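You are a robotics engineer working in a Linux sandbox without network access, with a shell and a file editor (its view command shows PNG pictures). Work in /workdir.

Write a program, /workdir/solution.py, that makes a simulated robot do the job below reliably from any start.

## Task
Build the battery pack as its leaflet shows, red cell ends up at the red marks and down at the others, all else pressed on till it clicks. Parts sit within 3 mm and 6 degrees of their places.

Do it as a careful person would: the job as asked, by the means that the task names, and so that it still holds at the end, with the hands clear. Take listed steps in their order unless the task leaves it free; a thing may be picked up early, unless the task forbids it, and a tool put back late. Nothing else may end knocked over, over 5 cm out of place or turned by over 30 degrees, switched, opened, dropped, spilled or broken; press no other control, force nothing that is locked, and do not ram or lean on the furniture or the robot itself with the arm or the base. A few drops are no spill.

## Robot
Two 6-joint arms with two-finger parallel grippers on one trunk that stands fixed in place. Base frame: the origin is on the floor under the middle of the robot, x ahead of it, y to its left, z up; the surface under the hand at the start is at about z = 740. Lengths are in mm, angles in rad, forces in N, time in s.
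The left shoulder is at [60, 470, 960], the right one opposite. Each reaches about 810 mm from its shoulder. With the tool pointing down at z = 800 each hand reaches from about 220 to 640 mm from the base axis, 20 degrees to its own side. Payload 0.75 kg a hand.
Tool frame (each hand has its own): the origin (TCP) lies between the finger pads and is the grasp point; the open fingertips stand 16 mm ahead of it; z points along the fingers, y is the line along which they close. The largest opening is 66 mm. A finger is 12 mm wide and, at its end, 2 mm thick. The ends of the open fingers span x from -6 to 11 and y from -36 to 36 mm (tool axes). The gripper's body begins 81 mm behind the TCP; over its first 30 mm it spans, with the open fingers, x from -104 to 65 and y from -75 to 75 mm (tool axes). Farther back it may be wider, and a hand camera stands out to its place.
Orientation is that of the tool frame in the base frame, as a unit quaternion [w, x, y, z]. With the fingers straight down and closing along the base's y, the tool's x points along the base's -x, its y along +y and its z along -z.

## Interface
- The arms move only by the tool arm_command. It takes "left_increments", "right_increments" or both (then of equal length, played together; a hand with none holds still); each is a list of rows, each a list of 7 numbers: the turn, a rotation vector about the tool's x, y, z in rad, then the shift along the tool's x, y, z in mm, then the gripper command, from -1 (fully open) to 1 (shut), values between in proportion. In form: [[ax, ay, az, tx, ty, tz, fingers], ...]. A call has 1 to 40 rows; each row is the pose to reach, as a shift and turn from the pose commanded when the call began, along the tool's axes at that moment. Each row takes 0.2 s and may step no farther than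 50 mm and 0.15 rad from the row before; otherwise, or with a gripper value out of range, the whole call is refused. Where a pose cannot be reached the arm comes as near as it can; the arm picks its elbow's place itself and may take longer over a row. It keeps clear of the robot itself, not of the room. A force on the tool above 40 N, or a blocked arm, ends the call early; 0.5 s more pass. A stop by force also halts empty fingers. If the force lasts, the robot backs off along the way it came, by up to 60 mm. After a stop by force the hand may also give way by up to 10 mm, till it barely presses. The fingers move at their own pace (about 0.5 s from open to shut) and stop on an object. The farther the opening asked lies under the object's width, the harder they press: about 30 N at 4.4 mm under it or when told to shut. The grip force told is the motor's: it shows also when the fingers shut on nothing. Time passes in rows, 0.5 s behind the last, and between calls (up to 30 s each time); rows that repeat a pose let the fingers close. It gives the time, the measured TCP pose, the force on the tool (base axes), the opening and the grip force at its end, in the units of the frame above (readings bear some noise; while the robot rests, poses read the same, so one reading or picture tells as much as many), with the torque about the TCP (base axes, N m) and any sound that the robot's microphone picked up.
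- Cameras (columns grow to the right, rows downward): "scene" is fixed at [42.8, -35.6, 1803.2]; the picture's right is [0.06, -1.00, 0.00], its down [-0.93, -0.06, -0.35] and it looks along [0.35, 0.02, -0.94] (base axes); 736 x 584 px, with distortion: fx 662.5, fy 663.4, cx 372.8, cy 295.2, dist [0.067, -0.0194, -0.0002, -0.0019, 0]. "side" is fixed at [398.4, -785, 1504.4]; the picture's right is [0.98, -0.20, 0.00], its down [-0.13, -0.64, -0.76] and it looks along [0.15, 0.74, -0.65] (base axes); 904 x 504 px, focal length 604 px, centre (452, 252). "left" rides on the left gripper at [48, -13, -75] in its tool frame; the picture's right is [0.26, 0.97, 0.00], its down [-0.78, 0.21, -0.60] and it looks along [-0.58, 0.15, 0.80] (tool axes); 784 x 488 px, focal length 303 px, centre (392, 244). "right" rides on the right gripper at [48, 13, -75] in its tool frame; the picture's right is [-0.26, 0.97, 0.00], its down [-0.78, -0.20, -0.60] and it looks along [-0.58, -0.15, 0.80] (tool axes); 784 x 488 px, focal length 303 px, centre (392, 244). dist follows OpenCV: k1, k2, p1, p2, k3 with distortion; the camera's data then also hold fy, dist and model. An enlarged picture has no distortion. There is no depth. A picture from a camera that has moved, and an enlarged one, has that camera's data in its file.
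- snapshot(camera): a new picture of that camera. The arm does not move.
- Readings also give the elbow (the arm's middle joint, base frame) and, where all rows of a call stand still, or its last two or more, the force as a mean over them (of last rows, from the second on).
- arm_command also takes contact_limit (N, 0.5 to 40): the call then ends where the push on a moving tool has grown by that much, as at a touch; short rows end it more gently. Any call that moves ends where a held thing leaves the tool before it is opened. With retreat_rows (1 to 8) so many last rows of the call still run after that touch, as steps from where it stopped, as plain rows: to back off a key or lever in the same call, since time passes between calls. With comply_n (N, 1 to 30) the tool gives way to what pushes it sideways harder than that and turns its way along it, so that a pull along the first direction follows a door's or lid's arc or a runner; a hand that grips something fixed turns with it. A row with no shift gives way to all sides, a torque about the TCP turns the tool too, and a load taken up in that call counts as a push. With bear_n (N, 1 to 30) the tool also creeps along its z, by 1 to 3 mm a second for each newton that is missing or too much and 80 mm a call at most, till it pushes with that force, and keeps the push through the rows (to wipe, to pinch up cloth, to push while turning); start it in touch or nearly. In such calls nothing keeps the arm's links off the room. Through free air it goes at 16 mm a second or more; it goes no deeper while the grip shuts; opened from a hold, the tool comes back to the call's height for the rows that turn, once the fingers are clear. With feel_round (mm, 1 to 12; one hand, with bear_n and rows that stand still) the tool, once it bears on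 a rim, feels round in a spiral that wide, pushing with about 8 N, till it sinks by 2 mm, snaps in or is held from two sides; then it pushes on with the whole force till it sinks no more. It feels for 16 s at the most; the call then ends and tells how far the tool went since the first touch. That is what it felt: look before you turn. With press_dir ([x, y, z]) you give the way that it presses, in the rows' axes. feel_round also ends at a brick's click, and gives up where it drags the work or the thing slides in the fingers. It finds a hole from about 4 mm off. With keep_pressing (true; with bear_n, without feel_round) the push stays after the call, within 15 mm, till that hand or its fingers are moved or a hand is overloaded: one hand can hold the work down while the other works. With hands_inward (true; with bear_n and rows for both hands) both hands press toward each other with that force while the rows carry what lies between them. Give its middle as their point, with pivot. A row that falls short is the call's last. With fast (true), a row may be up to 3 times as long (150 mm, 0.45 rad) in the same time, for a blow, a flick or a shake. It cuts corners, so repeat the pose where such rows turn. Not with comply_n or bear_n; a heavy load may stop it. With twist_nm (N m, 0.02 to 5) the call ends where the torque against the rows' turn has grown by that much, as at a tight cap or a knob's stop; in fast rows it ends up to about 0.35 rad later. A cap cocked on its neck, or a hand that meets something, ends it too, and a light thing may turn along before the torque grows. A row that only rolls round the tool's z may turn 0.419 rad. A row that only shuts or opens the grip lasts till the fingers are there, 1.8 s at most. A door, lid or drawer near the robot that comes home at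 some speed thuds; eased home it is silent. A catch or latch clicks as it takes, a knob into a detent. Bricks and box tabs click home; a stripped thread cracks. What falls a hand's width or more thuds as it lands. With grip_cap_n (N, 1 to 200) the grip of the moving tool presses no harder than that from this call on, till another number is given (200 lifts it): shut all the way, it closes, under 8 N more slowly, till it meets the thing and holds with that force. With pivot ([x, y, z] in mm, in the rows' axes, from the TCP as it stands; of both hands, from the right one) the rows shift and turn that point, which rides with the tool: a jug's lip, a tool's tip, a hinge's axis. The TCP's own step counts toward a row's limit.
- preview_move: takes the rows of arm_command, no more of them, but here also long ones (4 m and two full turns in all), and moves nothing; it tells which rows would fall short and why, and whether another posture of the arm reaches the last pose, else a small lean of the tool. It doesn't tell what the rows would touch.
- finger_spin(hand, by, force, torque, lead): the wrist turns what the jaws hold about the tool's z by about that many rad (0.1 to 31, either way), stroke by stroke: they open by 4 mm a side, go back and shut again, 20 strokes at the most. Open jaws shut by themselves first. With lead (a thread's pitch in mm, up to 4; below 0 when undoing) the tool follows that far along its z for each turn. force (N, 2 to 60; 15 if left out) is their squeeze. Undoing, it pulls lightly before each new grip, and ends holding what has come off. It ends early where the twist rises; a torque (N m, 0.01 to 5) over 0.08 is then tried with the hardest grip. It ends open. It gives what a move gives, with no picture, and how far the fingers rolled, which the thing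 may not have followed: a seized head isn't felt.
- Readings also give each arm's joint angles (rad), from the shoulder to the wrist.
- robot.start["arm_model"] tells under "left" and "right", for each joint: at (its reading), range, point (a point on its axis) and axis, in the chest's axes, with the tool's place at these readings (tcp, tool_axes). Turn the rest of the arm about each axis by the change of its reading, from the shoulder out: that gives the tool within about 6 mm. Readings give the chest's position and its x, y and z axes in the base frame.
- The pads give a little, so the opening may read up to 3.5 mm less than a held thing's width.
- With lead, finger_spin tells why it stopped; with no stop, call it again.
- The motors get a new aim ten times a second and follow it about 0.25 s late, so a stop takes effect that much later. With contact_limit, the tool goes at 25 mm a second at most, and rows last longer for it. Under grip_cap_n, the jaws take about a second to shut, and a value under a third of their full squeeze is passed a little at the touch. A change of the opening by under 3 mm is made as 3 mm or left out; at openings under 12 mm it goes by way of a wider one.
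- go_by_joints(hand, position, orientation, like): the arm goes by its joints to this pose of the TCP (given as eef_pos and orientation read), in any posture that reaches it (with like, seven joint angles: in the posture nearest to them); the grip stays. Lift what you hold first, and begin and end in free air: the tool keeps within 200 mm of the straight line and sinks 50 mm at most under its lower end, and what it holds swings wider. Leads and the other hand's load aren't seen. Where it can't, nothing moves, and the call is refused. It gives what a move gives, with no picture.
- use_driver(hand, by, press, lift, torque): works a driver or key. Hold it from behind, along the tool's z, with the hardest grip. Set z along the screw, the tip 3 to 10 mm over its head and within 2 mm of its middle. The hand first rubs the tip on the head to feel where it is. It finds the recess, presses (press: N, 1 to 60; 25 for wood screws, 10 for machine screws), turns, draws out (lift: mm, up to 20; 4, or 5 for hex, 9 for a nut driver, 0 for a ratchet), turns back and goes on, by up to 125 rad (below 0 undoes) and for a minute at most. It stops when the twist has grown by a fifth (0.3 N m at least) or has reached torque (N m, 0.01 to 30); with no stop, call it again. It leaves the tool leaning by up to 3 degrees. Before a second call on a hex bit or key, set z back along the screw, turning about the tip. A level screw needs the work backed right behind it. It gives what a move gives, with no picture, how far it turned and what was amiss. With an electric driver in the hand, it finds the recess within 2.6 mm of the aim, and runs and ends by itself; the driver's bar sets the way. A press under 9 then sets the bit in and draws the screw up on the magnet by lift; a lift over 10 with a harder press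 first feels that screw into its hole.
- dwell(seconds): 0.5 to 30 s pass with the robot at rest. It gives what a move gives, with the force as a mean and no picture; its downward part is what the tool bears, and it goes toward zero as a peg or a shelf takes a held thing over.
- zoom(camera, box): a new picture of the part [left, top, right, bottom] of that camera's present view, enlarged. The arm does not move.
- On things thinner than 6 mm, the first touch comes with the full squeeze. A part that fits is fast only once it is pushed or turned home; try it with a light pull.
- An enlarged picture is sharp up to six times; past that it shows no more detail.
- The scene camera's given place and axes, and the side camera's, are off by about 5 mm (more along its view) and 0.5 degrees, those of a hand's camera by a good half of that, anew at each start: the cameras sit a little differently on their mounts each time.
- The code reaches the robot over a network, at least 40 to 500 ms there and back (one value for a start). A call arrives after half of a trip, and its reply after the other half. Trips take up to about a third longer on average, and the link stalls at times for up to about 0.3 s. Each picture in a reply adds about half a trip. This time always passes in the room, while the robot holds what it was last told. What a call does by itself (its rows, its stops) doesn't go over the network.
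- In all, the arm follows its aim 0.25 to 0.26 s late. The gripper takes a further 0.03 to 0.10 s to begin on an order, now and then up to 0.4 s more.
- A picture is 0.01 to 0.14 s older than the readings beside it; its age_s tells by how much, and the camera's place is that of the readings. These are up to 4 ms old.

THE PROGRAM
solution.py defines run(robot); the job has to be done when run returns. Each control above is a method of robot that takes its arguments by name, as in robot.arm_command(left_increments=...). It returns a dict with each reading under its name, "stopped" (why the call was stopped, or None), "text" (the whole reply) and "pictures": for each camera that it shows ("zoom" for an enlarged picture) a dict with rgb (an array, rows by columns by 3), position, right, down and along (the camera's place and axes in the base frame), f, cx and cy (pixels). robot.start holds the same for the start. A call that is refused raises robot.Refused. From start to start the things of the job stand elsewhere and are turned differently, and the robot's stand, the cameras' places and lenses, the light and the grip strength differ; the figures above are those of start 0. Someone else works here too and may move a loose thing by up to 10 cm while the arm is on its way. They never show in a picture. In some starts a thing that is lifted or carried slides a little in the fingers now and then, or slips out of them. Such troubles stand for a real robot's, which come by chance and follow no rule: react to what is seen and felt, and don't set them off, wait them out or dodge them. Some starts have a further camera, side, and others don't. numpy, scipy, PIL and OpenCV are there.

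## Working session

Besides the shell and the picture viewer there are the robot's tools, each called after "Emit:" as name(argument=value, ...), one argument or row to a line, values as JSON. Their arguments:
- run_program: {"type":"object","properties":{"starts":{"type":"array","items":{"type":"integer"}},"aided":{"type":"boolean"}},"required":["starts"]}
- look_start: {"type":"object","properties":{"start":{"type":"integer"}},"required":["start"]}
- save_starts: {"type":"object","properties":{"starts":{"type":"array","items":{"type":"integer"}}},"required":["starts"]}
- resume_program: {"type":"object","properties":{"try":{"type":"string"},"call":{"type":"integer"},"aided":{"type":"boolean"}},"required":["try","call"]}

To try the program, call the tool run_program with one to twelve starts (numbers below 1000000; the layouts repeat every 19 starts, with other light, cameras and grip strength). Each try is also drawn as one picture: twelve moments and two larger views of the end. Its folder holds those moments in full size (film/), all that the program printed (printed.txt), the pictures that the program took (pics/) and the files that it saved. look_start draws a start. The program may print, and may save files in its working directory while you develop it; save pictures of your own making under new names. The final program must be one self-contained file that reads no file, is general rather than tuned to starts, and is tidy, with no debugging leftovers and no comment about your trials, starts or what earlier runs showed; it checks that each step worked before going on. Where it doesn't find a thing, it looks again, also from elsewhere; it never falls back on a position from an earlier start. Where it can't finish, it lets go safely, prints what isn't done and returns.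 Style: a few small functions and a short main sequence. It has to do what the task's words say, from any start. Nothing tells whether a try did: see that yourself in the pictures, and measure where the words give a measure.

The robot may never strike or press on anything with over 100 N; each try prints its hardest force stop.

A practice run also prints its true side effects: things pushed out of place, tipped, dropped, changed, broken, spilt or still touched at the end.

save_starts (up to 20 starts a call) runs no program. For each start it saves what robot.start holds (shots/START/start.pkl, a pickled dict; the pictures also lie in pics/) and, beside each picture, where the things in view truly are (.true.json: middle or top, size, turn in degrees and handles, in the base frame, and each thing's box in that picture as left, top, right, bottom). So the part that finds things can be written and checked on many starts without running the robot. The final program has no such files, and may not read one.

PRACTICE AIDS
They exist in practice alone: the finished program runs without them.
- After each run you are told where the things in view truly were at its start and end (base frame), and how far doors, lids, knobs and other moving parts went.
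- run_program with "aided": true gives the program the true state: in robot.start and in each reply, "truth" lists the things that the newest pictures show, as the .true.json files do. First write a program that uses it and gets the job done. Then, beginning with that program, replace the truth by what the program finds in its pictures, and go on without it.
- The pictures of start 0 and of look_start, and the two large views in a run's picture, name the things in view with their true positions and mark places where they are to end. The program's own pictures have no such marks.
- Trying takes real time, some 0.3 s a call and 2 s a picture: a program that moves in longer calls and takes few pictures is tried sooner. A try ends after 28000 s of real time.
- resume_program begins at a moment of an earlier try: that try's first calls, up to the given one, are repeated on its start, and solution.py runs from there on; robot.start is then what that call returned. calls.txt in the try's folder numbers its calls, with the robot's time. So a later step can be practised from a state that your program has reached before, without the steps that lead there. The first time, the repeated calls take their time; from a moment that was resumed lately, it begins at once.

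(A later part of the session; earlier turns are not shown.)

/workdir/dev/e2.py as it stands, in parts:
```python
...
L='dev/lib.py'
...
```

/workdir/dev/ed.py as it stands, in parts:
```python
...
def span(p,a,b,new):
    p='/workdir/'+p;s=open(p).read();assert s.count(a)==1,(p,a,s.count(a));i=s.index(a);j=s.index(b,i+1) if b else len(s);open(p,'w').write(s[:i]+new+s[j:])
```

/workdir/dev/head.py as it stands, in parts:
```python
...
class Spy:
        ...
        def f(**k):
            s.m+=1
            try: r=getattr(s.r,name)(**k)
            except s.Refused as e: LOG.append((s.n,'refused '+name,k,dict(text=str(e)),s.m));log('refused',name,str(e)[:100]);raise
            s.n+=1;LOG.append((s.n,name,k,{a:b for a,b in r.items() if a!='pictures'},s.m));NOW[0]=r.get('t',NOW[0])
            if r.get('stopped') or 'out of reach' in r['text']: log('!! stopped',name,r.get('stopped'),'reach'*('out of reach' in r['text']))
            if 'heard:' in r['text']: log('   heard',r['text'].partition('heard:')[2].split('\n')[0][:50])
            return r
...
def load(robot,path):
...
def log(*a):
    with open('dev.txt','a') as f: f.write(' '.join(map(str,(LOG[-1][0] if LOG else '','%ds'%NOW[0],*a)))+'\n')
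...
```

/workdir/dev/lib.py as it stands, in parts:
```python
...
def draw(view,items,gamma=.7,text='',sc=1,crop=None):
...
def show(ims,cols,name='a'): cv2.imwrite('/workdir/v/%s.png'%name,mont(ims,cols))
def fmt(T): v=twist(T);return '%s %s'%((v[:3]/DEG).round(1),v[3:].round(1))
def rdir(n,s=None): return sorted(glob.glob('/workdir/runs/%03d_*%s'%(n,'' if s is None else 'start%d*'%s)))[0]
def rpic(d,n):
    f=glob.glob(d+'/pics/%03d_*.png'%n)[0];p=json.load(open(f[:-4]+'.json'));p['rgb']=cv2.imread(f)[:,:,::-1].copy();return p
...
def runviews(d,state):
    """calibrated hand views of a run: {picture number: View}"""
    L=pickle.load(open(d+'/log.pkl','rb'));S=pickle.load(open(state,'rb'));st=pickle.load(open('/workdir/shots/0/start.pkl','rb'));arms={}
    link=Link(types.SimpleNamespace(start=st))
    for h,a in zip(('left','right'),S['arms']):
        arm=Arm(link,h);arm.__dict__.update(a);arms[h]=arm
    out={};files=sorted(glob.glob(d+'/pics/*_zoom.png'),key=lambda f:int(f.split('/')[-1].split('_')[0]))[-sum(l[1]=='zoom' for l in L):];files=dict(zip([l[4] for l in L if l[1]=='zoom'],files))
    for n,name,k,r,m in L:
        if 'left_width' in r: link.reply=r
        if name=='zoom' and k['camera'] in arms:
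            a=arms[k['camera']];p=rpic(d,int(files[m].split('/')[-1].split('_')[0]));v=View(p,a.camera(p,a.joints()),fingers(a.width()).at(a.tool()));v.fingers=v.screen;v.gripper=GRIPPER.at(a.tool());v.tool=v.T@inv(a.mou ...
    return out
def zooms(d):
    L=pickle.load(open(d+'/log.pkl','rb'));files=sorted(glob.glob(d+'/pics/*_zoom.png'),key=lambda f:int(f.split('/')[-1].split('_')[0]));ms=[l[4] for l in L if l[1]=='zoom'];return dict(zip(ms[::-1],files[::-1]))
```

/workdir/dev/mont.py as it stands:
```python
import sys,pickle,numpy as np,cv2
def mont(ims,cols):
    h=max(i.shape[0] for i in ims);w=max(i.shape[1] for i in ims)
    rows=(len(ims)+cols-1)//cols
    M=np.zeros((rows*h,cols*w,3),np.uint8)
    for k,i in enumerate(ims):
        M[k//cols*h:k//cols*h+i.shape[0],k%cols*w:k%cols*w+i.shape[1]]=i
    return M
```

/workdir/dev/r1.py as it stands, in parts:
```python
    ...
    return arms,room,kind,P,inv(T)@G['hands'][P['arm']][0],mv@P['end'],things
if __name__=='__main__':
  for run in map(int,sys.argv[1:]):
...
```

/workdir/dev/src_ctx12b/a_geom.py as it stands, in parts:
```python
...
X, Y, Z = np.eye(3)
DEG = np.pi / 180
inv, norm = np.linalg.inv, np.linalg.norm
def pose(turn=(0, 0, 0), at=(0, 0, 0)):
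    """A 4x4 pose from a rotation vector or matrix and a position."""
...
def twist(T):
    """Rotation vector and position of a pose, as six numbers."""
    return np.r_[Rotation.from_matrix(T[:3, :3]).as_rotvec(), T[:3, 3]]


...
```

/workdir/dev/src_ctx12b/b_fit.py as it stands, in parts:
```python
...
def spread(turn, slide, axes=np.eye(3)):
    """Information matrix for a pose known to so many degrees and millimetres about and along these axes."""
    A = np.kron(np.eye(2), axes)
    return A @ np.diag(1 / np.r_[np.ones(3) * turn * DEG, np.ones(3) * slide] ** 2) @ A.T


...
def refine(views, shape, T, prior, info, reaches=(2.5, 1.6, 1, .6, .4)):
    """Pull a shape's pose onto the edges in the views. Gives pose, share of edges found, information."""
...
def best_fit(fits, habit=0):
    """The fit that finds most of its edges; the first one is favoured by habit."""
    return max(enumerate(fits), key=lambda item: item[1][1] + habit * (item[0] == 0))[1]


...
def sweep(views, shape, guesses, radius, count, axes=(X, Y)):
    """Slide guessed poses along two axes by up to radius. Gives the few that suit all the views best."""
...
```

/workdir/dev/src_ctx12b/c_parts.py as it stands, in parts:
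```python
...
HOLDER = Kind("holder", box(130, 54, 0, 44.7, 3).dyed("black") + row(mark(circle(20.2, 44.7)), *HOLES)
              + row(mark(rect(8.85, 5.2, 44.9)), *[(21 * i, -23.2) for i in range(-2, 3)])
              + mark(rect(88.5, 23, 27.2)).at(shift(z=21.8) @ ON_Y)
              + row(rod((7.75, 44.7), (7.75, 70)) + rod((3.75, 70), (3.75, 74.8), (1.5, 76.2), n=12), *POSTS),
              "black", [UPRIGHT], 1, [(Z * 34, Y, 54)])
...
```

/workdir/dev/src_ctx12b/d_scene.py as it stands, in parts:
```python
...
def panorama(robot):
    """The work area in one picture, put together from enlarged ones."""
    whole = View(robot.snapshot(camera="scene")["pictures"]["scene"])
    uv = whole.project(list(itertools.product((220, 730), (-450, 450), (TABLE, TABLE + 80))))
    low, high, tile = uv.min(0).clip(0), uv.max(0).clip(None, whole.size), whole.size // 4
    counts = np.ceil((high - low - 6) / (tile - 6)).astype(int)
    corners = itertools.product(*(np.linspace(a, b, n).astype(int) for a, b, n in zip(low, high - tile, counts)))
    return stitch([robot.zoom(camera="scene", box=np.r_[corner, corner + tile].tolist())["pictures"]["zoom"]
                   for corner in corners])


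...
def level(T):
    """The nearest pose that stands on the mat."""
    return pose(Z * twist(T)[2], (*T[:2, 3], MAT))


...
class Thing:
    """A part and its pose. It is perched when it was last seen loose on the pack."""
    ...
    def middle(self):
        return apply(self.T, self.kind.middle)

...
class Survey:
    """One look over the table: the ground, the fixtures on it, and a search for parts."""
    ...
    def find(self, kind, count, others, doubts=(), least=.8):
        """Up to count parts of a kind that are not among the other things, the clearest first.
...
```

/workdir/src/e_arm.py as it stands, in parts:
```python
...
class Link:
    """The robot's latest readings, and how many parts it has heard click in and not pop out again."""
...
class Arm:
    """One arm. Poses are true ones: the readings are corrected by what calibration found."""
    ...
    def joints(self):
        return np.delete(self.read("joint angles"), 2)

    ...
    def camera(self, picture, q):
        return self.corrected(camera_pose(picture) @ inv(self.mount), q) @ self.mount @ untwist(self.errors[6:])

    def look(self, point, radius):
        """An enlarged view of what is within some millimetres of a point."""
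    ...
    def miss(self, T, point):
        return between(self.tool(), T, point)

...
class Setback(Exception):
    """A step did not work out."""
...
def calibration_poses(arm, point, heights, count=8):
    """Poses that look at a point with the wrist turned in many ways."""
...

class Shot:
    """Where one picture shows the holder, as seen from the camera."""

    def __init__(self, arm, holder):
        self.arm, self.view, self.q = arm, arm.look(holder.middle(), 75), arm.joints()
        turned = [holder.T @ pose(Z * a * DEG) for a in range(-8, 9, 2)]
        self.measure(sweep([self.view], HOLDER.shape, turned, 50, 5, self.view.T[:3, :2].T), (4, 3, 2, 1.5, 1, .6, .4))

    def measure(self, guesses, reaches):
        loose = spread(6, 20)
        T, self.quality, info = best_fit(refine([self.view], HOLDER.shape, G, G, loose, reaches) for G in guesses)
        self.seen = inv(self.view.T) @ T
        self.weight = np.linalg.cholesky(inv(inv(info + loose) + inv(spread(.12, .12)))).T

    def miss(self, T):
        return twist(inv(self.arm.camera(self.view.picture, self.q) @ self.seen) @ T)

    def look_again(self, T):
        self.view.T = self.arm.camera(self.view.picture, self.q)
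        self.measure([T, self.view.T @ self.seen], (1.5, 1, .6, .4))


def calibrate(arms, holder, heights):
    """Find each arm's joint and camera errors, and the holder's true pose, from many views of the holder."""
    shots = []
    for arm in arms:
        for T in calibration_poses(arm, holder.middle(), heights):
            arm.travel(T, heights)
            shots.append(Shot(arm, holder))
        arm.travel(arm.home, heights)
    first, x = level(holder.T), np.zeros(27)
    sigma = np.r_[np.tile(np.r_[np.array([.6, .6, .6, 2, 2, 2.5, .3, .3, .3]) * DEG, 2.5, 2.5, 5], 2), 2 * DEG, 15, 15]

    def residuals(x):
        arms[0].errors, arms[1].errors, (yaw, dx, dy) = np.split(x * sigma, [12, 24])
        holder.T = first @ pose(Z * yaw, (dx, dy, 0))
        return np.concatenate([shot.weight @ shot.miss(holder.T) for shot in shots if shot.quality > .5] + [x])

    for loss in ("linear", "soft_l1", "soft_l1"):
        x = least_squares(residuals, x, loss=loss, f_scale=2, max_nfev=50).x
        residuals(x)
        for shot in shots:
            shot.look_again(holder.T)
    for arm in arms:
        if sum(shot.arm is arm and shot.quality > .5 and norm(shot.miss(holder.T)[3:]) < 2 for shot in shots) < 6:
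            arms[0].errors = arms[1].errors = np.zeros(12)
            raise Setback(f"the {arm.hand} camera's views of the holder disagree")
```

View /workdir/v/a.png

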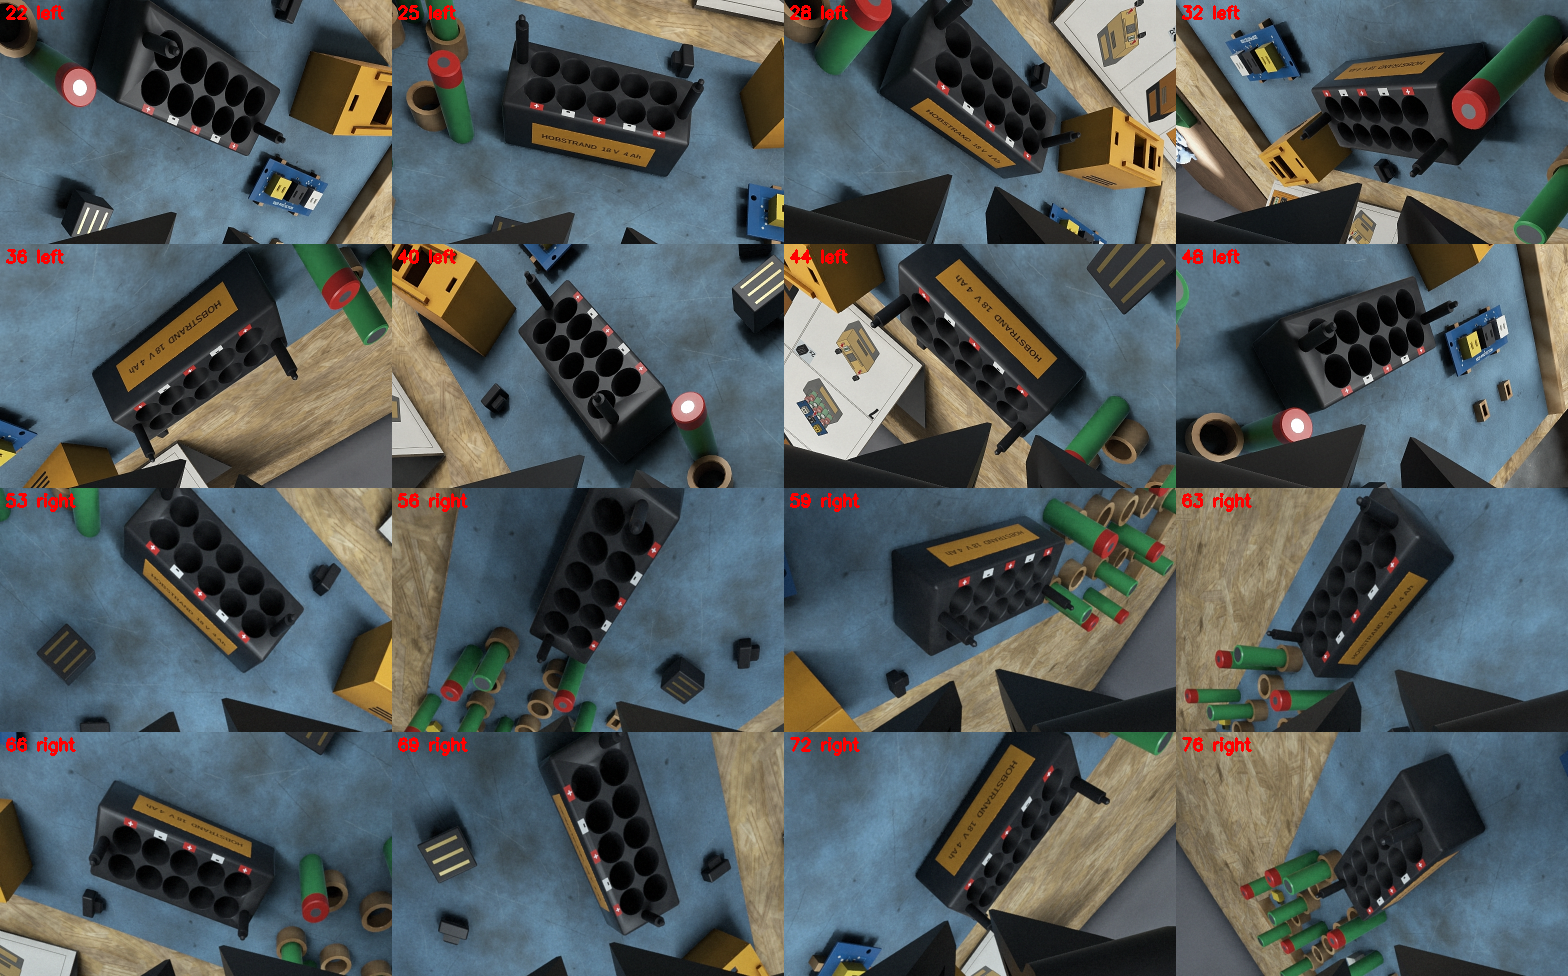

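```bash
cd /workdir/dev; cat > c10.py <<'E'
from lib import *
def replay(r,s,nth=0,verbose=True):
    d=rdir(r,s);L=pickle.load(open(d+'/log.pkl','rb'));Zs=zooms(d)
    st=pickle.load(open('/workdir/shots/0/start.pkl','rb'));link=Link(types.SimpleNamespace(start=st))
    arms=[Arm(link,'left'),Arm(link,'right')];byh=dict(zip(('left','right'),arms))
    items=[]
    for n,name,k,rep,m in L:
        if 'left_width' in rep: last=rep
        if name=='zoom' and k['camera'] in byh: items.append((k['camera'],last,m))
    items=items[16*nth:16*nth+16]
    it=iter(items);out=[]
    class R:
        def zoom(self,camera,box):
            h,rep,m=self.cur;return dict(pictures=dict(zoom=rpic(d,int(Zs[m].split('/')[-1].split('_')[0]))))
    rob=R()
    for a in arms:
        a.robot=rob
        def travel(T,h,a=a):
            if T is a.home: return
            rob.cur=next(it);link.reply=rob.cur[1]
        a.travel=travel
    global calibration_poses
    import lib
    lib.calibration_poses=lambda *a,**k:[np.eye(4)]*8
    S=lib.Shot
    class S2(S):
        def __init__(self,*a,**k): S.__init__(self,*a,**k);self.q0=self.quality;out.append(self)
    lib.Shot=S2
    hs={7:(511.6,-75.9),10:(516,-26),5:(503,-84),8:(511,18)}.get(s%19,(511,-29))
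    holder=Thing(HOLDER,pose(Z*-90*DEG,(hs[0]+3,hs[1]-4,751)))
    keep={}
    class Sb(Setback):
        pass
    try: lib.calibrate(arms,holder,None);ok='ok'
    except Setback as e: ok=str(e)
    lib.Shot=S
    print(r,s,nth,ok,fmt(holder.T))
    if verbose:
        for a in arms:
            print(' ',a.hand,(a.errors*np.r_[[57.3]*9,1,1,1]).round(1))
            ss=[x for x in out if x.arm is a]
            print('    q0',np.array([x.q0 for x in ss]),'\n    q ',np.array([x.quality for x in ss]),'\n    mm',np.array([norm(x.miss(holder.T)[3:]) for x in ss]))
    return out,holder
if __name__=='__main__':
    for a in sys.argv[1:]:
        out,holder=replay(*map(int,a.split(':')))
    show([cv2.resize(draw(x.view,[(HOLDER.shape,x.view.T@x.seen)],text='%.2f'%x.quality),None,fx=.6,fy=.6,interpolation=cv2.INTER_AREA) for x in out[8:]],3)
E
cd ..; sed -i 's/^            arms\[0\].errors = arms\[1\].errors = np.zeros(12)$/            arms[0].errors = arms[1].errors = np.zeros(12)/' src/e_arm.py; cp -r src dev/src_ctx13a; sed -i '/arms\[0\].errors = arms\[1\].errors = np.zeros(12)/d' src/e_arm.py; cd dev; time OMP_NUM_THREADS=1 timeout 500 python c10.py 35:124:0 37:162 37:159:0
```

```text
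35 124 0 ok [  0.    0.  -89.7] [515.9 -26.4 751. ]
  left [ 0.2  0.2 -0.3 -1.5 -0.5 -1.3 -0.   0.1  0.1  0.4 -1.1 -0.6]
    q0 [0.88 0.81 0.77 0.82 0.73 0.84 0.75 0.7 ] 
    q  [0.88 0.81 0.77 0.82 0.73 0.84 0.73 0.7 ] 
    mm [0.96 0.35 0.33 0.23 0.26 0.3  0.15 0.45]
  right [-2.2 -0.6  0.6  6.5 -1.5 -0.  -0.1  0.1  0.1  0.1  0.7  4.9]
    q0 [0.37 0.27 0.52 0.77 0.74 0.58 0.79 0.22] 
    q  [0.73 0.68 0.66 0.77 0.76 0.53 0.79 0.71] 
    mm [1.34 0.28 0.53 0.75 0.16 0.33 1.26 2.02]
37 162 0 ok [  0.    0.  -89.7] [517.3 -25.4 751. ]
  left [ 0.   0.3 -0.3 -1.6 -0.4 -1.8  0.1 -0.2 -0.1  0.7  0.5 -1. ]
    q0 [0.82 0.76 0.76 0.74 0.8  0.86 0.81 0.67] 
    q  [0.82 0.76 0.76 0.74 0.8  0.86 0.81 0.66] 
    mm [1.19 0.37 0.13 0.83 0.16 0.61 0.31 0.22]
  right [-2.3 -0.8  0.7  6.5 -1.5  0.3 -0.1  0.1  0.1  0.6 -2.4 -3.2]
    q0 [0.46 0.2  0.61 0.69 0.54 0.66 0.38 0.24] 
    q  [0.64 0.58 0.61 0.69 0.52 0.66 0.57 0.65] 
    mm [0.62 0.92 0.32 2.46 0.37 1.26 0.24 0.16]
37 159 0 ok [  0.    0.  -89.5] [513.5 -75.8 751. ]
  left [-0.8 -0.2  0.4  0.8  0.5 -2.6  0.3 -0.1  0.  -2.2  1.4  0. ]
    q0 [0.84 0.79 0.82 0.79 0.77 0.85 0.76 0.82] 
    q  [0.84 0.79 0.82 0.79 0.77 0.85 0.76 0.82] 
    mm [0.52 0.43 0.42 0.42 0.1  0.53 0.62 0.4 ]
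  right [-0.9 -0.2  0.4  3.3 -1.4  0.1  0.  -0.  -0.  -1.4  3.8 -8.9]
    q0 [0.78 0.72 0.65 0.7  0.78 0.82 0.74 0.39] 
    q  [0.78 0.72 0.65 0.7  0.78 0.82 0.74 0.65] 
    mm [0.3  1.22 0.56 0.29 0.4  0.84 0.24 1.7 ]
real	0m35.400s
user	0m33.678s
sys	0m1.109s
```

View /workdir/v/a.png

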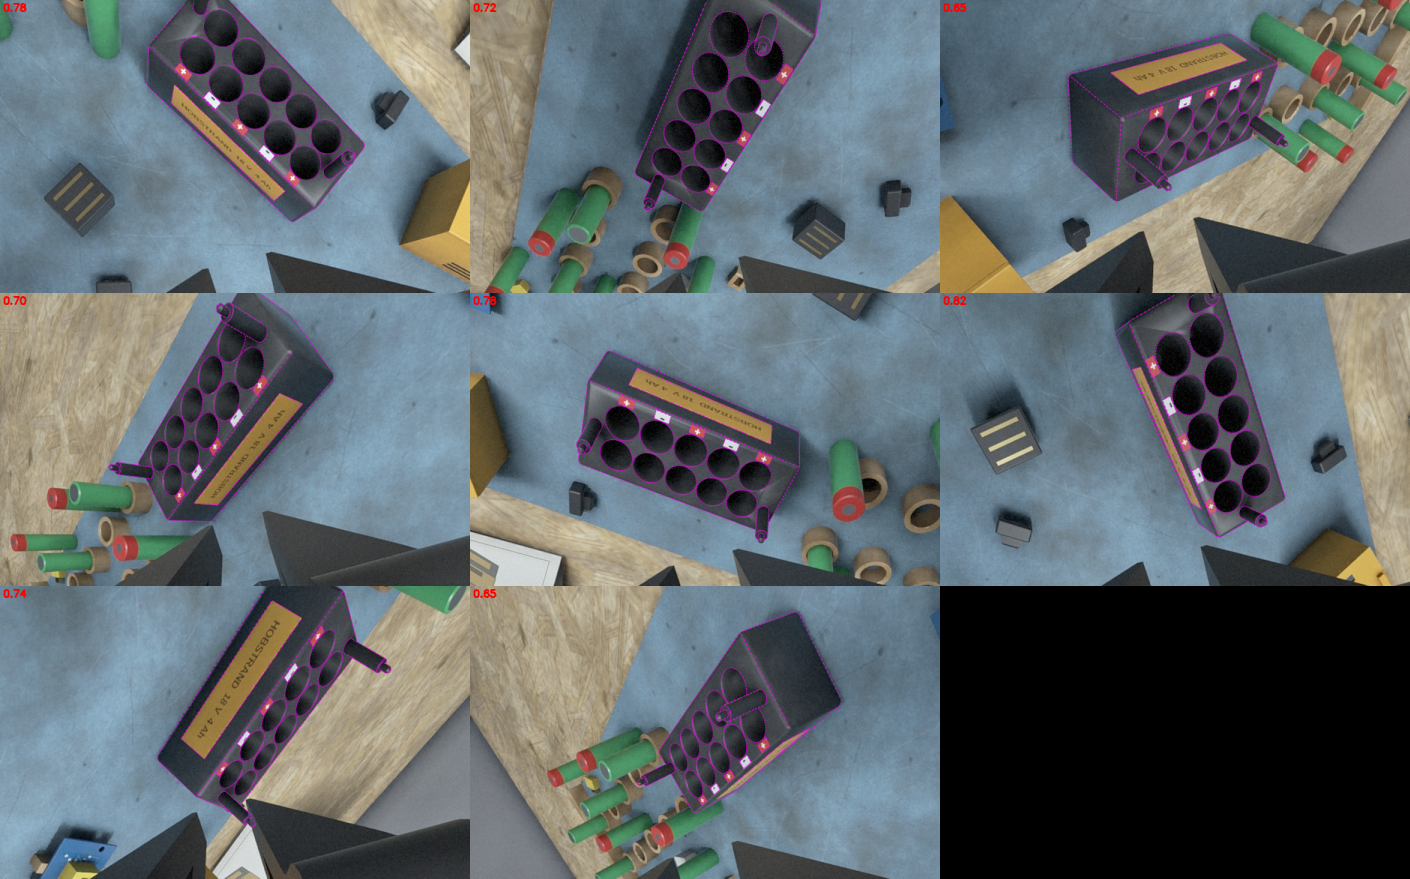

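```bash
cd /workdir/dev; cat > c11.py <<'E'
from lib import *
import lib
class Replay:
    Refused=type('Refused',(Exception,),{})
    def __init__(s,d,skip=0):
        s.d=d;s.L=pickle.load(open(d+'/log.pkl','rb'));s.Z=zooms(d);s.i=0
        s.start=pickle.load(open('/workdir/shots/0/start.pkl','rb'))
        for h in('left','right'):
            p=json.load(open(d+'/pics/000_%s.json'%h));p['rgb']=cv2.imread(d+'/pics/000_%s.png'%h)[:,:,::-1].copy();s.lens=getattr(s,'_l',{})
        s.scenes=sorted(glob.glob(d+'/pics/*_scene.png'))[1:]
    def next(s,name,cam=None):
        while not(s.L[s.i][1]==name and (cam is None or s.L[s.i][2].get('camera')==cam)):
            if 'left_width' in s.L[s.i][3]: s.last=s.L[s.i][3]
            s.i+=1
        s.i+=1;return s.L[s.i-1]
    def load(s,f): p=json.load(open(f[:-4]+'.json'));p['rgb']=cv2.imread(f)[:,:,::-1].copy();return p
    def snapshot(s,camera): s.next('snapshot');return dict(pictures={camera:s.load(s.scenes.pop(0))})
    def zoom(s,camera,box):
        l=s.next('zoom',camera);return dict(pictures=dict(zoom=s.load(s.Z[l[4]])))
def replay(r,s,tries=1,verbose=True):
    rob=Replay(rdir(r,s));link=Link(rob);arms=[Arm(link,'left'),Arm(link,'right')];out=[]
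    for a in arms:
        def travel(T,h,a=a):
            if T is a.home: return
            i=rob.i;rob.next('zoom',a.hand);link.reply=rob.last;rob.i=i
        a.travel=travel
    lib.calibration_poses=lambda *a,**k:[np.eye(4)]*8
    S=lib.Shot
    class S2(S):
        def __init__(self,*a,**k): S.__init__(self,*a,**k);self.q0=self.quality;out.append(self)
    lib.Shot=S2
    for t in range(tries):
        out.clear()
        survey=Survey(panorama(rob),np.eye(4));holder=survey.find(HOLDER,1,[])[0];T0=holder.T
        try: lib.calibrate(arms,holder,None);ok='ok'
        except Setback as e: ok=str(e)
        print(r,s,t,ok,fmt(T0),'->',fmt(holder.T))
        for a in arms:
            ss=[x for x in out if x.arm is a]
            if verbose:
                print(' ',a.hand,(a.errors*np.r_[[57.3]*9,1,1,1]).round(1))
                print('    q0',np.array([x.q0 for x in ss]),'\n    q ',np.array([x.quality for x in ss]),'\n    mm',np.array([norm(x.miss(holder.T)[3:]) for x in ss]))
            else: print('   ',a.hand,'q0>.5:',sum(x.q0>.5 for x in ss),'q',np.sort([x.quality for x in ss])[:3],'mm',np.sort([norm(x.miss(holder.T)[3:]) for x in ss])[-3:],(a.errors*np.r_[[57.3]*9,1,1,1]).round(1))
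    lib.Shot=S
    return out,holder
if __name__=='__main__':
    v='-q' not in sys.argv
    for a in sys.argv[1:]:
        if a[0]!='-': out,holder=replay(*map(int,a.split(':')),verbose=v)
    show([cv2.resize(draw(x.view,[(HOLDER.shape,x.view.T@x.seen)],text='%.2f'%x.quality),None,fx=.6,fy=.6,interpolation=cv2.INTER_AREA) for x in out[8:]],3)
E
time OMP_NUM_THREADS=1 timeout 500 python c11.py 35:124 37:159
```

```text
35 124 0 the right camera's views of the holder disagree [  0.    0.2 -89.7] [501.5 -31.2 751.8] -> [  0.    0.  -89.7] [514.4 -28.2 751. ]
  left [ 0.4  0.2 -0.3 -1.5 -0.5 -1.1 -0.   0.1  0.1  0.4 -1.3 -0.3]
    q0 [0.88 0.81 0.77 0.82 0.73 0.84 0.75 0.7 ] 
    q  [0.88 0.81 0.77 0.82 0.73 0.84 0.73 0.7 ] 
    mm [0.93 0.33 0.39 0.21 0.22 0.28 0.11 0.48]
  right [-2.1  0.1  0.2  6.4 -1.5  0.1 -0.2 -0.2 -0.2  2.5  1.5 -0. ]
    q0 [0.53 0.37 0.66 0.77 0.74 0.25 0.79 0.36] 
    q  [0.55 0.42 0.66 0.77 0.77 0.28 0.79 0.42] 
    mm [15.35  4.51  1.13  0.28  0.2   9.92  4.14 24.69]
37 159 0 the right camera's views of the holder disagree [ -0.1   0.2 -89.7] [502.8 -81.6 749.8] -> [  0.    0.  -89.4] [512.7 -77.  751. ]
  left [-0.7 -0.2  0.4  0.8  0.5 -2.5  0.3 -0.1 -0.  -2.1  1.3  0.3]
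    q0 [0.84 0.79 0.82 0.79 0.77 0.85 0.76 0.82] 
    q  [0.84 0.79 0.82 0.79 0.77 0.85 0.76 0.82] 
    mm [0.5  0.48 0.45 0.44 0.1  0.47 0.56 0.4 ]
  right [ -0.9   0.2   0.2   3.3  -1.4   0.1   0.1  -0.   -0.   -0.4   6.4 -10.4]
    q0 [0.78 0.72 0.5  0.48 0.56 0.82 0.74 0.4 ] 
    q  [0.78 0.72 0.65 0.48 0.56 0.82 0.74 0.51] 
    mm [ 0.79  0.87  0.87 20.29 18.89  0.86  0.91  2.44]
real	0m31.255s
user	0m30.171s
sys	0m0.975s
```

```bash
cd /workdir/dev; cat > e18.py <<'E'
from ed import *
span('src/e_arm.py','class Shot:',None,'''class Shot:
    """Where one picture shows the holder, as seen from the camera."""

    def __init__(self, arm, holder):
        self.arm, self.view, self.q = arm, arm.look(holder.middle(), 75), arm.joints()
        self.seen, self.quality = inv(self.view.T) @ holder.T, 0

    def miss(self, T):
        return twist(inv(self.arm.camera(self.view.picture, self.q) @ self.seen) @ T)

    def agrees(self, T):
        return self.quality > .5 and norm(self.miss(T)[3:]) < 2

    def measure(self, T):
        """Fit the holder to the picture; where the last fit does not agree with the pose T, search all round that."""
        self.view.T = self.arm.camera(self.view.picture, self.q)
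        guesses, reaches, loose = [T, self.view.T @ self.seen], (1.5, 1, .6, .4), spread(6, 20)
        if not self.agrees(T):
            turned = [T @ pose(Z * a * DEG) for a in range(-8, 9, 2)]
            guesses += sweep([self.view], HOLDER.shape, turned, 50, 5, self.view.T[:3, :2].T)
            reaches = (4, 3, 2) + reaches
        found, self.quality, info = best_fit(refine([self.view], HOLDER.shape, G, G, loose, reaches) for G in guesses)
        self.seen = inv(self.view.T) @ found
        self.weight = np.linalg.cholesky(inv(inv(info + loose) + inv(spread(.12, .12)))).T


def calibrate(arms, holder, heights):
    """Find each arm's joint and camera errors, and the holder's true pose, from many views of the holder."""
    shots = []
    for arm in arms:
        for T in calibration_poses(arm, holder.middle(), heights):
            arm.travel(T, heights)
            shots.append(Shot(arm, holder))
        arm.travel(arm.home, heights)
    first, x = level(holder.T), np.zeros(27)
    sigma = np.r_[np.tile(np.r_[np.array([.6, .6, .6, 2, 2, 2.5, .3, .3, .3]) * DEG, 2.5, 2.5, 5], 2), 2 * DEG, 15, 15]

    def residuals(x):
        arms[0].errors, arms[1].errors, (yaw, dx, dy) = np.split(x * sigma, [12, 24])
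        holder.T = first @ pose(Z * yaw, (dx, dy, 0))
        return np.concatenate([shot.weight @ shot.miss(holder.T) for shot in shots if shot.quality > .5] + [x])

    for loss in ["linear"] + ["soft_l1"] * 4:
        for shot in shots:
            shot.measure(holder.T)
        x = least_squares(residuals, x, loss=loss, f_scale=2, max_nfev=50).x
        residuals(x)
    for arm in arms:
        if sum(shot.arm is arm and shot.agrees(holder.T) for shot in shots) < 6:
            arms[0].errors = arms[1].errors = np.zeros(12)
            raise Setback(f"the {arm.hand} camera's views of the holder disagree")
''')
E
python e18.py; tail -c 200 ../src/e_arm.py; sed -i 's/def __init__(self,\*a,\*\*k): S.__init__(self,\*a,\*\*k);self.q0=self.quality;out.append(self)/def __init__(self,*a,**k): S.__init__(self,*a,**k);out.append(self)\n        def measure(self,T):\n            S.measure(self,T)\n            if not hasattr(self,"q0"): self.q0=self.quality/' c11.py
(OMP_NUM_THREADS=1 timeout 550 python c11.py -q 35:124 37:159:4 37:162 > /tmp/c1.txt 2>&1 &) ; time OMP_NUM_THREADS=1 timeout 550 python c11.py -q $(ls -d ../runs/*start67 | sed 's/.*runs.0*\([0-9]*\)_start/\1:/') 37:163 37:166 37:156 37:170 35:119; sleep 20; cat /tmp/c1.txt
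```

```text
 is arm and shot.agrees(holder.T) for shot in shots) < 6:
            arms[0].errors = arms[1].errors = np.zeros(12)
            raise Setback(f"the {arm.hand} camera's views of the holder disagree")
33 67 0 ok [  0.5  -0.1 -90.3] [513.1 -36.3 753.3] -> [  0.    0.  -89.9] [514.6 -26.1 751. ]
    left q0>.5: 8 q [0.72 0.77 0.79] mm [0.28 0.5  0.68] [ 0.3  0.4 -0.4 -1.5 -0.4 -1.2  0.2 -0.1 -0.  -2.7  3.3 -2.7]
    right q0>.5: 6 q [0.46 0.61 0.66] mm [1.34 1.5  1.62] [-2.2 -0.7  0.6  6.5 -1.6  0.6 -0.1  0.1  0.1  1.  -2.5 -1. ]
37 163 0 ok [  0.6  -0.1 -90.3] [519.1 -17.  750.9] -> [ -0.   -0.  -90.2] [508.8 -30.1 751. ]
    left q0>.5: 7 q [0.71 0.77 0.79] mm [0.3  0.48 0.5 ] [ 2.1  0.2 -0.1 -5.  -0.5  2.8 -0.1  0.3  0.2 -0.4  2.1  2.1]
    right q0>.5: 8 q [0.66 0.69 0.71] mm [0.38 0.45 1.6 ] [ 0.8 -0.   0.3 -2.1 -0.3 -0.2  0.1 -0.2 -0.1 -1.5  2.5 -4.2]
37 166 0 ok [ -0.4  -0.2 -90.1] [495.1 -29.4 747.3] -> [  0.    0.  -89.9] [514.7 -30.2 751. ]
    left q0>.5: 6 q [0.78 0.8  0.8 ] mm [0.43 0.51 0.96] [-1.4  0.2 -0.8  3.9  0.7  1.9  0.3  0.4  0.2 -1.1  1.  -4.9]
    right q0>.5: 7 q [0.66 0.7  0.71] mm [0.57 0.68 1.32] [-0.8 -0.1  0.2  1.6 -1.3 -2.4  0.1 -0.3 -0.2 -2.1 -1.1  1.4]
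37 156 0 ok [  0.3   0.  -90.5] [505.7 -30.  751.1] -> [  0.    0.  -89.7] [511.7 -28.7 751. ]
    left q0>.5: 8 q [0.75 0.79 0.79] mm [0.45 0.53 1.01] [-0.7  0.  -0.2  1.3  0.8 -1.7  0.1  0.1  0.1  0.4 -0.8 -9.1]
    right q0>.5: 8 q [0.67 0.68 0.73] mm [0.39 0.7  1.73] [ 0.6  0.1  0.  -1.1 -0.8  1.9  0.3 -0.1 -0.  -0.8 -0.  -0.9]
37 170 0 ok [  0.2  -0.4 -90. ] [510.8 -25.8 751.9] -> [  0.    0.  -89.9] [510.6 -29.7 751. ]
    left q0>.5: 8 q [0.77 0.77 0.78] mm [0.31 0.42 0.73] [ 0.6  0.1 -0.2 -1.2 -0.1 -1.1 -0.2 -0.1 -0.  -3.5  0.2  4.8]
    right q0>.5: 8 q [0.64 0.67 0.7 ] mm [0.41 0.65 1.04] [ 1.1  0.4 -0.6 -2.8  0.1 -0.2 -0.1  0.  -0.   3.7 -1.4 -8.6]
35 119 0 ok [  0.2  -1.1 -90.5] [522.2 -88.4 746.1] -> [ -0.   -0.  -90.6] [503.  -84.4 751. ]
    left q0>.5: 8 q [0.76 0.78 0.79] mm [0.32 0.54 0.59] [ 0.2 -0.1  0.4  0.9  0.4 -0.3  0.   0.1  0.1 -0.  -0.9  3. ]
    right q0>.5: 7 q [0.66 0.66 0.68] mm [0.43 0.69 1.72] [ 0.4  0.6 -0.5 -2.   3.5 -1.1 -0.1 -0.3 -0.3  4.8  2.2 -1.7]
35 124 0 ok [  0.    0.2 -89.7] [501.5 -31.2 751.8] -> [  0.    0.  -89.7] [515.9 -26.4 751. ]
    left q0>.5: 8 q [0.7  0.73 0.73] mm [0.35 0.45 0.97] [ 0.2  0.2 -0.3 -1.5 -0.5 -1.3 -0.   0.1  0.1  0.4 -1.1 -0.6]
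    right q0>.5: 5 q [0.53 0.66 0.68] mm [1.26 1.34 1.97] [-2.2 -0.6  0.6  6.5 -1.5 -0.  -0.1  0.1  0.1  0.1  0.7  4.9]
37 159 0 ok [ -0.1   0.2 -89.7] [502.8 -81.6 749.8] -> [  0.    0.  -89.5] [513.5 -75.8 751. ]
    left q0>.5: 8 q [0.76 0.77 0.79] mm [0.52 0.53 0.61] [-0.8 -0.2  0.4  0.8  0.5 -2.6  0.3 -0.1  0.  -2.2  1.4  0. ]
    right q0>.5: 6 q [0.65 0.65 0.7 ] mm [0.84 1.22 1.7 ] [-0.9 -0.2  0.4  3.3 -1.4  0.1  0.  -0.  -0.  -1.4  3.8 -8.9]
37 159 1 ok [ -0.1   0.2 -89.7] [502.8 -81.6 749.8] -> [  0.    0.  -89.4] [513.6 -75.7 751. ]
    left q0>.5: 8 q [0.77 0.77 0.79] mm [0.45 0.45 0.55] [-0.8 -0.3  0.5  0.8  0.5 -2.6  0.2 -0.1  0.  -2.1  1.3  0.1]
    right q0>.5: 8 q [0.64 0.65 0.71] mm [0.65 0.78 1.3 ] [-0.9 -0.3  0.4  3.3 -1.4  0.   0.  -0.1 -0.  -1.3  3.3 -8.7]
37 159 2 ok [ -0.1   0.2 -89.7] [502.8 -81.6 749.8] -> [  0.    0.  -89.5] [514.  -75.9 751. ]
    left q0>.5: 8 q [0.76 0.77 0.78] mm [0.44 0.52 0.63] [-0.8 -0.2  0.4  0.8  0.5 -2.6  0.3 -0.1  0.  -2.2  1.4  0.5]
    right q0>.5: 8 q [0.64 0.65 0.7 ] mm [0.96 1.19 1.4 ] [-0.9 -0.3  0.4  3.3 -1.4 -0.   0.  -0.1 -0.  -1.4  3.4 -8.7]
37 159 3 ok [ -0.1   0.2 -89.7] [502.8 -81.6 749.8] -> [  0.    0.  -89.5] [513.7 -75.9 751. ]
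    left q0>.5: 8 q [0.77 0.77 0.78] mm [0.58 0.58 0.85] [-0.8 -0.3  0.4  0.8  0.5 -2.7  0.2 -0.1  0.  -2.2  1.2  0.3]
    right q0>.5: 8 q [0.64 0.65 0.7 ] mm [0.67 0.69 1.22] [-0.9 -0.4  0.4  3.3 -1.4  0.   0.  -0.1 -0.  -1.2  3.2 -8.4]
37 162 0 ok [  0.6  -0.3 -90.1] [510.5 -38.  748.2] -> [  0.    0.  -89.7] [517.4 -25.3 751. ]
    left q0>.5: 8 q [0.66 0.74 0.76] mm [0.61 0.88 1.19] [ 0.   0.3 -0.3 -1.6 -0.4 -1.8  0.1 -0.2 -0.1  0.7  0.5 -1. ]
    right q0>.5: 4 q [0.52 0.57 0.58] mm [0.88 1.25 2.47] [-2.3 -0.8  0.7  6.5 -1.5  0.3 -0.1  0.1  0.1  0.6 -2.4 -3.1]
real	2m14.733s
user	2m7.061s
sys	0m3.789s
```

```bash
cd /workdir; cat src/a_geom.py src/c_parts.py
```

```text
import copy
import functools
import itertools

import cv2
import numpy as np
from scipy.linalg import block_diag
from scipy.optimize import least_squares, lsq_linear
from scipy.spatial import cKDTree
from scipy.spatial.transform import Rotation

# ---------------------------------------------------------------- poses (mm, rad)

X, Y, Z = np.eye(3)
DEG = np.pi / 180
inv, norm = np.linalg.inv, np.linalg.norm


def pose(turn=(0, 0, 0), at=(0, 0, 0)):
    """A 4x4 pose from a rotation vector or matrix and a position."""
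    turn = np.asarray(turn, float)
    T = np.eye(4)
    T[:3, :3] = cv2.Rodrigues(turn)[0] if turn.ndim == 1 else turn
    T[:3, 3] = at
    return T


def shift(x=0, y=0, z=0):
    return pose(at=(x, y, z))


def apply(T, points):
    return np.asarray(points, float) @ T[:3, :3].T + T[:3, 3]


def twist(T):
    """Rotation vector and position of a pose, as six numbers."""
    return np.r_[Rotation.from_matrix(T[:3, :3]).as_rotvec(), T[:3, 3]]


def untwist(v):
    return pose(v[:3], v[3:])


def adjoint(T):
    """The matrix that takes a small twist from the pose's own axes into the outer ones."""
    R = T[:3, :3]
    return np.block([[R, 0 * R], [np.cross(T[:3, 3], R.T).T, R]])


def unit(v):
    return v / (norm(v, axis=-1, keepdims=True) + 1e-12)


# ---------------------------------------------------------------- shapes

class Shape:
    """Convex solids (corners, planes, colour), and short pieces of the edges that a camera may see on them.

    A row of edges holds middle, direction, the two faces' normals, length and whether
    the edge shows on the outline only (0), always (1) or off the outline only (2).
    """

    def __init__(self, edges, solids=()):
        self.edges, self.solids = edges, list(solids)

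    def __add__(self, other):
        return Shape(np.vstack([self.edges, other.edges]), self.solids + other.solids)

    def at(self, T):
        edges = self.edges.copy()
        edges[:, :12] = (edges[:, :12].reshape(-1, 3) @ T[:3, :3].T).reshape(-1, 12)
        edges[:, :3] += T[:3, 3]
        return Shape(edges, [(apply(T, corners), planes @ inv(T), colour) for corners, planes, colour in self.solids])

    def dyed(self, colour):
        return Shape(self.edges, [(corners, planes, colour) for corners, planes, _ in self.solids])

    def corners(self):
        return np.vstack([corners for corners, _, _ in self.solids])


NOTHING = Shape(np.zeros((0, 14)))


def cut(a, b, n1, n2, crisp):
    """Edges from a to b, cut into pieces of about 2.5 mm."""
    length = norm(b - a, axis=1)
    count = np.ceil(length / 2.513).astype(int)
    i = np.repeat(np.arange(len(a)), count)
    t = np.concatenate([(np.arange(n) + .5) / n for n in count])[:, None]
    return np.c_[a[i] + t * (b - a)[i], unit(b - a)[i], n1[i], n2[i], length[i] / count[i], crisp[i]]


def rect(w, d, z, r=0):
    """A rectangle at height z, its corners rounded by r."""
    arc = np.array([0, 30, 60, 90] if r else [0]) * DEG
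    return np.array([[sx * (w / 2 - r) + r * np.cos(a + k * np.pi / 2),
                      sy * (d / 2 - r) + r * np.sin(a + k * np.pi / 2), z]
                     for k, (sx, sy) in enumerate([(1, 1), (-1, 1), (-1, -1), (1, -1)]) for a in arc])


def circle(diameter, z, n=24):
    a = np.arange(n) * 2 * np.pi / n
    return np.c_[diameter / 2 * np.cos(a), diameter / 2 * np.sin(a), np.full(n, z)]


def solid(*rings):
    """The convex solid through these rings, listed from the bottom up."""
    v = np.array(rings)
    nxt = np.roll(v, -1, 1)
    side = unit(np.cross(nxt[1:] - v[:-1], v[1:] - nxt[:-1]))
    cap = np.broadcast_to(Z, v[:1].shape)
    faces = np.concatenate([-cap, side, cap])
    a, b, n1, n2 = (np.concatenate(pair).reshape(-1, 3) for pair in (
        (v, v[:-1]), (nxt, v[1:]), (faces[:-1], side), (faces[1:], np.roll(side, 1, 1))))
    normals = np.vstack([side.reshape(-1, 3), -Z, Z])
    corners = v.reshape(-1, 3)
    planes = np.c_[normals, -(corners @ normals.T).max(0)]
    return Shape(cut(a, b, n1, n2, (n1 * n2).sum(1) < .75), [(corners, planes, None)])


def box(w, d, z0, z1, r=0, creased=True):
    """A block with edges rounded by r; if creased, these show inside its outline too."""
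    if not r:
        return solid(rect(w, d, z0), rect(w, d, z1))
    steps = [(r * (1 - np.sin(a)), r * (1 - np.cos(a))) for a in np.array([10, 45, 90]) * DEG]
    heights = [(i, z0 + h) for i, h in steps] + [(i, z1 - h) for i, h in steps[::-1]]
    creases = box(w - .58 * r, d - .58 * r, z0 + .29 * r, z1 - .29 * r).edges
    creases[:, 13] = 2
    return solid(*[rect(w - 2 * i, d - 2 * i, z, r - i) for i, z in heights]) + (Shape(creases) if creased else NOTHING)


def rod(*levels, n=24):
    """A round solid from (diameter, height) pairs."""
    return solid(*[circle(diameter, z, n) for diameter, z in levels])


def mark(ring):
    """The outline of a hole or a print on a face that looks up."""
    up = np.broadcast_to(Z, ring.shape)
    return Shape(cut(ring, np.roll(ring, -1, 0), up, up, np.ones(len(ring))))


def row(shape, *places):
    return sum((shape.at(shift(*place)) for place in places), NOTHING)


def hidden(points, eye, solids, grow=-.15):
    """Which points have one of the solids between them and the eye."""
    out = np.zeros(len(points), bool)
    for _, planes, _ in solids:
        here = points @ planes[:, :3].T + planes[:, 3] - grow
        slope = planes[:, :3] @ eye + planes[:, 3] - grow - here
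        t = -here / np.where(abs(slope) < 1e-9, 1e-9, slope)
        out |= np.where(slope < 0, t, 0).max(1).clip(0) < np.where(slope >= 0, t, 1).min(1).clip(None, 1)
    return out
# ---------------------------------------------------------------- the parts

TABLE, MAT = 740, 751
TIP = np.array([3.6, 0, 16])  # middle of the fingertips' edge, in the tool frame
UPRIGHT, ON_HEAD = np.eye(4), pose(X * np.pi)
ON_X, ON_Y = pose(Y * np.pi / 2), pose(X * np.pi / 2)


class Kind:
    """A kind of part: its shape, how it can lie, the turns that leave it alike, and how it can be held.

    A pinch is a point between two faces, their normal and their distance.
    Gates are the heights over its seat where its way narrows, leeway how far off it may meet them,
    drop how high over the seat it may be let go, and stand how high the tray holds it. Crown is where a finger may
    push on it, from the middle of its top.
    """

    def __init__(self, name, shape, colour, rests, turns=1, pinches=(), gates=(), leeway=1, drop=0, stand=0, crown=(0, 0, 0)):
        self.name, self.shape, self.colour, self.rests = name, shape, colour, rests
        self.gates, self.leeway, self.drop, self.stand, self.crown = gates, leeway, drop, stand, crown
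        self.small = turns == 2
        self.stable = [rest for rest in rests if abs(rest[2, 2]) < .5 or not self.small]
        self.corners = shape.corners()
        self.middle = (self.corners.min(0) + self.corners.max(0)) / 2
        self.size, self.core = np.ptp(self.corners, axis=0), .6 * self.corners + .4 * self.middle
        self.turns = np.array([pose(Z * 2 * np.pi * k / turns) for k in range(turns)])
        grips = []
        for (point, axis, width), pitch, side, depth in itertools.product(
                pinches, np.arange(0, 360, 7.5) * DEG, (1, -1), (5, 2.5, 0, -2)):
            ahead = pose(axis * pitch)[:3, :3] @ np.roll(axis, 1)
            R = np.c_[np.cross(side * axis, ahead), side * axis, ahead]
            grips.append((pose(R, point + depth * ahead - R @ TIP), width, depth))
        self.grips, self.widths, self.depths = (np.array([grip[i] for grip in grips]) for i in range(3))
        self.merits = self.depths / 10

    def held_by(self, grips, widths, merits):
        """The same kind with other grips."""
        kind = copy.copy(self)
        kind.grips, kind.widths, kind.merits = np.array(grips), np.array(widths), np.array(merits)
        return kind

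    def askew(self, T):
        """The same kind with all grips that catch a part lying at T, also those that meet it off square.

        These are safer where they reach beyond the part's middle, as it may else be squeezed out past the fingertips.
        """
        top, sets = apply(T, self.corners)[:, 2].max(), []
        pivots = np.array([pose(at=TIP - depth * Z) for depth in self.depths])
        for a, b in itertools.product(np.arange(-30, 31, 10) * DEG, repeat=2):
            grips, off = self.grips @ pivots @ pose((a, 0, b)) @ inv(pivots), np.hypot(a, b)
            up = T[2] @ grips
            upper_tip = up @ np.r_[TIP, 1] + abs(up[:, 1]) * self.widths / 2
            keep = (up[:, 2] < -.2) & (abs(up[:, 1]) < .4) & (upper_tip < top - 2) & (off < 37 * DEG)
            grips, beyond = grips[keep], grips[keep]
            beyond[:, :3, 3] += 7 * (grips[:, :3, 2] - up[keep, 2:3] * T[2, :3])
            sets += [(option, self.widths[keep] + 2 * round(6 * off), self.merits[keep] - risk * off)
                     for option, risk in [(grips, 4)] + [(beyond, 2.5)] * bool(off)]
        return self.held_by(*map(np.concatenate, zip(*sets)))

    def squared(self, grip):
        """A grip as it is once the fingers have shut: square on the faces, with the part midway between them."""
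        axes = (self.turns[:, None] @ self.grips)[..., :3, 1].reshape(-1, 3)
        axis, tip = axes[(axes @ grip[:3, 1]).argmax()], apply(grip, TIP)
        return pose(np.cross(grip[:3, 1], axis), tip + axis * ((self.middle - tip) @ axis)) @ pose(at=-tip) @ grip

    def nearest_turn(self, T, like):
        """Of the poses that look the same as T, the one nearest to another."""
        poses = T @ self.turns
        return poses[(poses[:, :3, :3] * like[:3, :3]).sum((1, 2)).argmax()]

    def lying(self, turn, x, y, ground):
        """The pose with this turn that has its middle over (x, y) and rests on the ground."""
        middle = apply(turn, self.middle)
        return shift(x - middle[0], y - middle[1], ground - apply(turn, self.corners)[:, 2].min()) @ turn


def plug(name, colour, body, pins, prints=NOTHING, drop=0):
    """A small block with pins under it."""
    (w, d, h), lead = np.ptp(body.corners(), axis=0).round(1), -pins.corners()[:, 2].min()
    pinches = [(Z * h / 2, X, w), (Z * h / 2, Y, d), (Z * (h - lead) / 2, Z, h + lead)]
    return Kind(name, body.dyed(colour) + pins + prints, colour, (ON_X, ON_Y, UPRIGHT, ON_HEAD), 2, pinches, [lead], .6, drop)


def blades(apart, width):
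    blade = solid(rect(.5, .55 * width, -8), rect(1.2, width, -6), rect(1.2, width, 0))
    return row(blade, (apart / 2,), (-apart / 2,))


def socket(x, colour, apart, width):
    mouths = row(mark(rect(3.65, width + 2.3, 12.1)), (apart / 2,), (-apart / 2,))
    return (box(21.1, 21.1, 1.6, 12.1).dyed(colour) + mouths).at(shift(x))


POSTS = (-57, 10), (57, -4)
HOLES = [(21 * i, y) for i in range(-2, 3) for y in (-10.5, 10.5)]
HOLDER = Kind("holder", box(130, 54, 0, 44.7, 3).dyed("black") + row(mark(circle(20.2, 44.7)), *HOLES)
              + row(mark(rect(8.85, 5.2, 44.9)), *[(21 * i, -23.2) for i in range(-2, 3)])
              + mark(rect(88.5, 23, 27.2)).at(shift(z=21.8) @ ON_Y)
              + row(rod((7.75, 44.7), (7.75, 70)) + rod((3.75, 70), (3.75, 74.8), (1.5, 76.2), n=12), *POSTS),
              "black", [UPRIGHT], 1, [(Z * 34, Y, 54)])
CELL = Kind("cell", rod((17, -32.5), (18.4, -31.8), (18.4, 22.6)).dyed("green") + mark(circle(14.2, 32.5)).at(ON_HEAD)
            + rod((18.5, 22.6), (18.5, 31.8), (16.9, 32.6)).dyed("red") + mark(circle(7.4, 32.7, 12)),
            "green", [UPRIGHT, ON_HEAD, ON_Y], 24, [(Z * z, X, 18.4) for z in (-22, 0, 22)], [40], drop=22)
BOARD = Kind("board", box(122.2, 43.8, 0, 1.6) + row(mark(circle(4.9, 1.6, 12)), *POSTS)
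             + socket(-34, "yellow", 8.9, 5.2) + socket(0, "black", 12, 8) + socket(34, "white", 8, 4.2),
             "yellow", [UPRIGHT], 1, [(Z * 10.5, Y, 21)], [6.2], .8, stand=10)
FUSE = plug("fuse", "yellow", box(19, 10.2, 0, 13, 1), blades(8.9, 5.2))
BLOCK = plug("terminal block", "black", box(26, 30, 0, 21, 1), blades(12, 8), row(mark(rect(2, 22.4, 21)), (-8,), (0,), (8,)))
GAUGE = plug("gauge", "white", box(16, 24, 0, 20, 1), blades(8, 4.2),
             row(mark(rect(7.2, 3.2, 20)), *[(0, y) for y in (-7.5, -2.5, 2.5, 7.5)]))
BUTTON = plug("button", "black", box(14, 22, 0, 10, 1.25, False),
              solid(rect(3.8, 9.8, -7), rect(6, 12, -5.9), rect(6, 12, 0)).dyed("black"), drop=2)
ROUND_WINDOWS = (row(box(130, 10.6, 0, 56.4), (0, 21.8), (0, -21.8)) + box(50.5, 33, 0, 56.4).at(shift(-39.75))
                 + box(10.3, 33, 0, 56.4).at(shift(19.65)) + box(21.8, 33, 0, 56.4).at(shift(54.1)))
LID = Kind("lid", Shape(box(130, 54.2, 0, 56.4).edges, ROUND_WINDOWS.solids).dyed("yellow")
           + row(box(79.2, 4.7, 56.4, 60.2), (0, 22.4), (0, -22.4))
           + mark(rect(29, 33, 56.4)) + row(mark(rect(18.4, 27.4, 56.4)), (34,)) + row(mark(rect(6.4, 13.4, 56.4)), (54,), (-54,))
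           + row(mark(rect(60.4, 2.9, 27.2)).at(ON_Y), *[(0, 0, z) for z in (11.5, 16.5, 21.5)]),
           "yellow", [UPRIGHT], 1, [(Z * 46, Y, 54)], [30, 5.5, 1], .8, crown=(-26, 0, -3.8))
LID.merits += ((LID.grips @ [48, 0, -75, 1])[:, 2] - 130).clip(None, 0) / 20  # the hand's camera has to see into the windows
PARTS = LID, BOARD, CELL, BLOCK, FUSE, GAUGE, BUTTON
```

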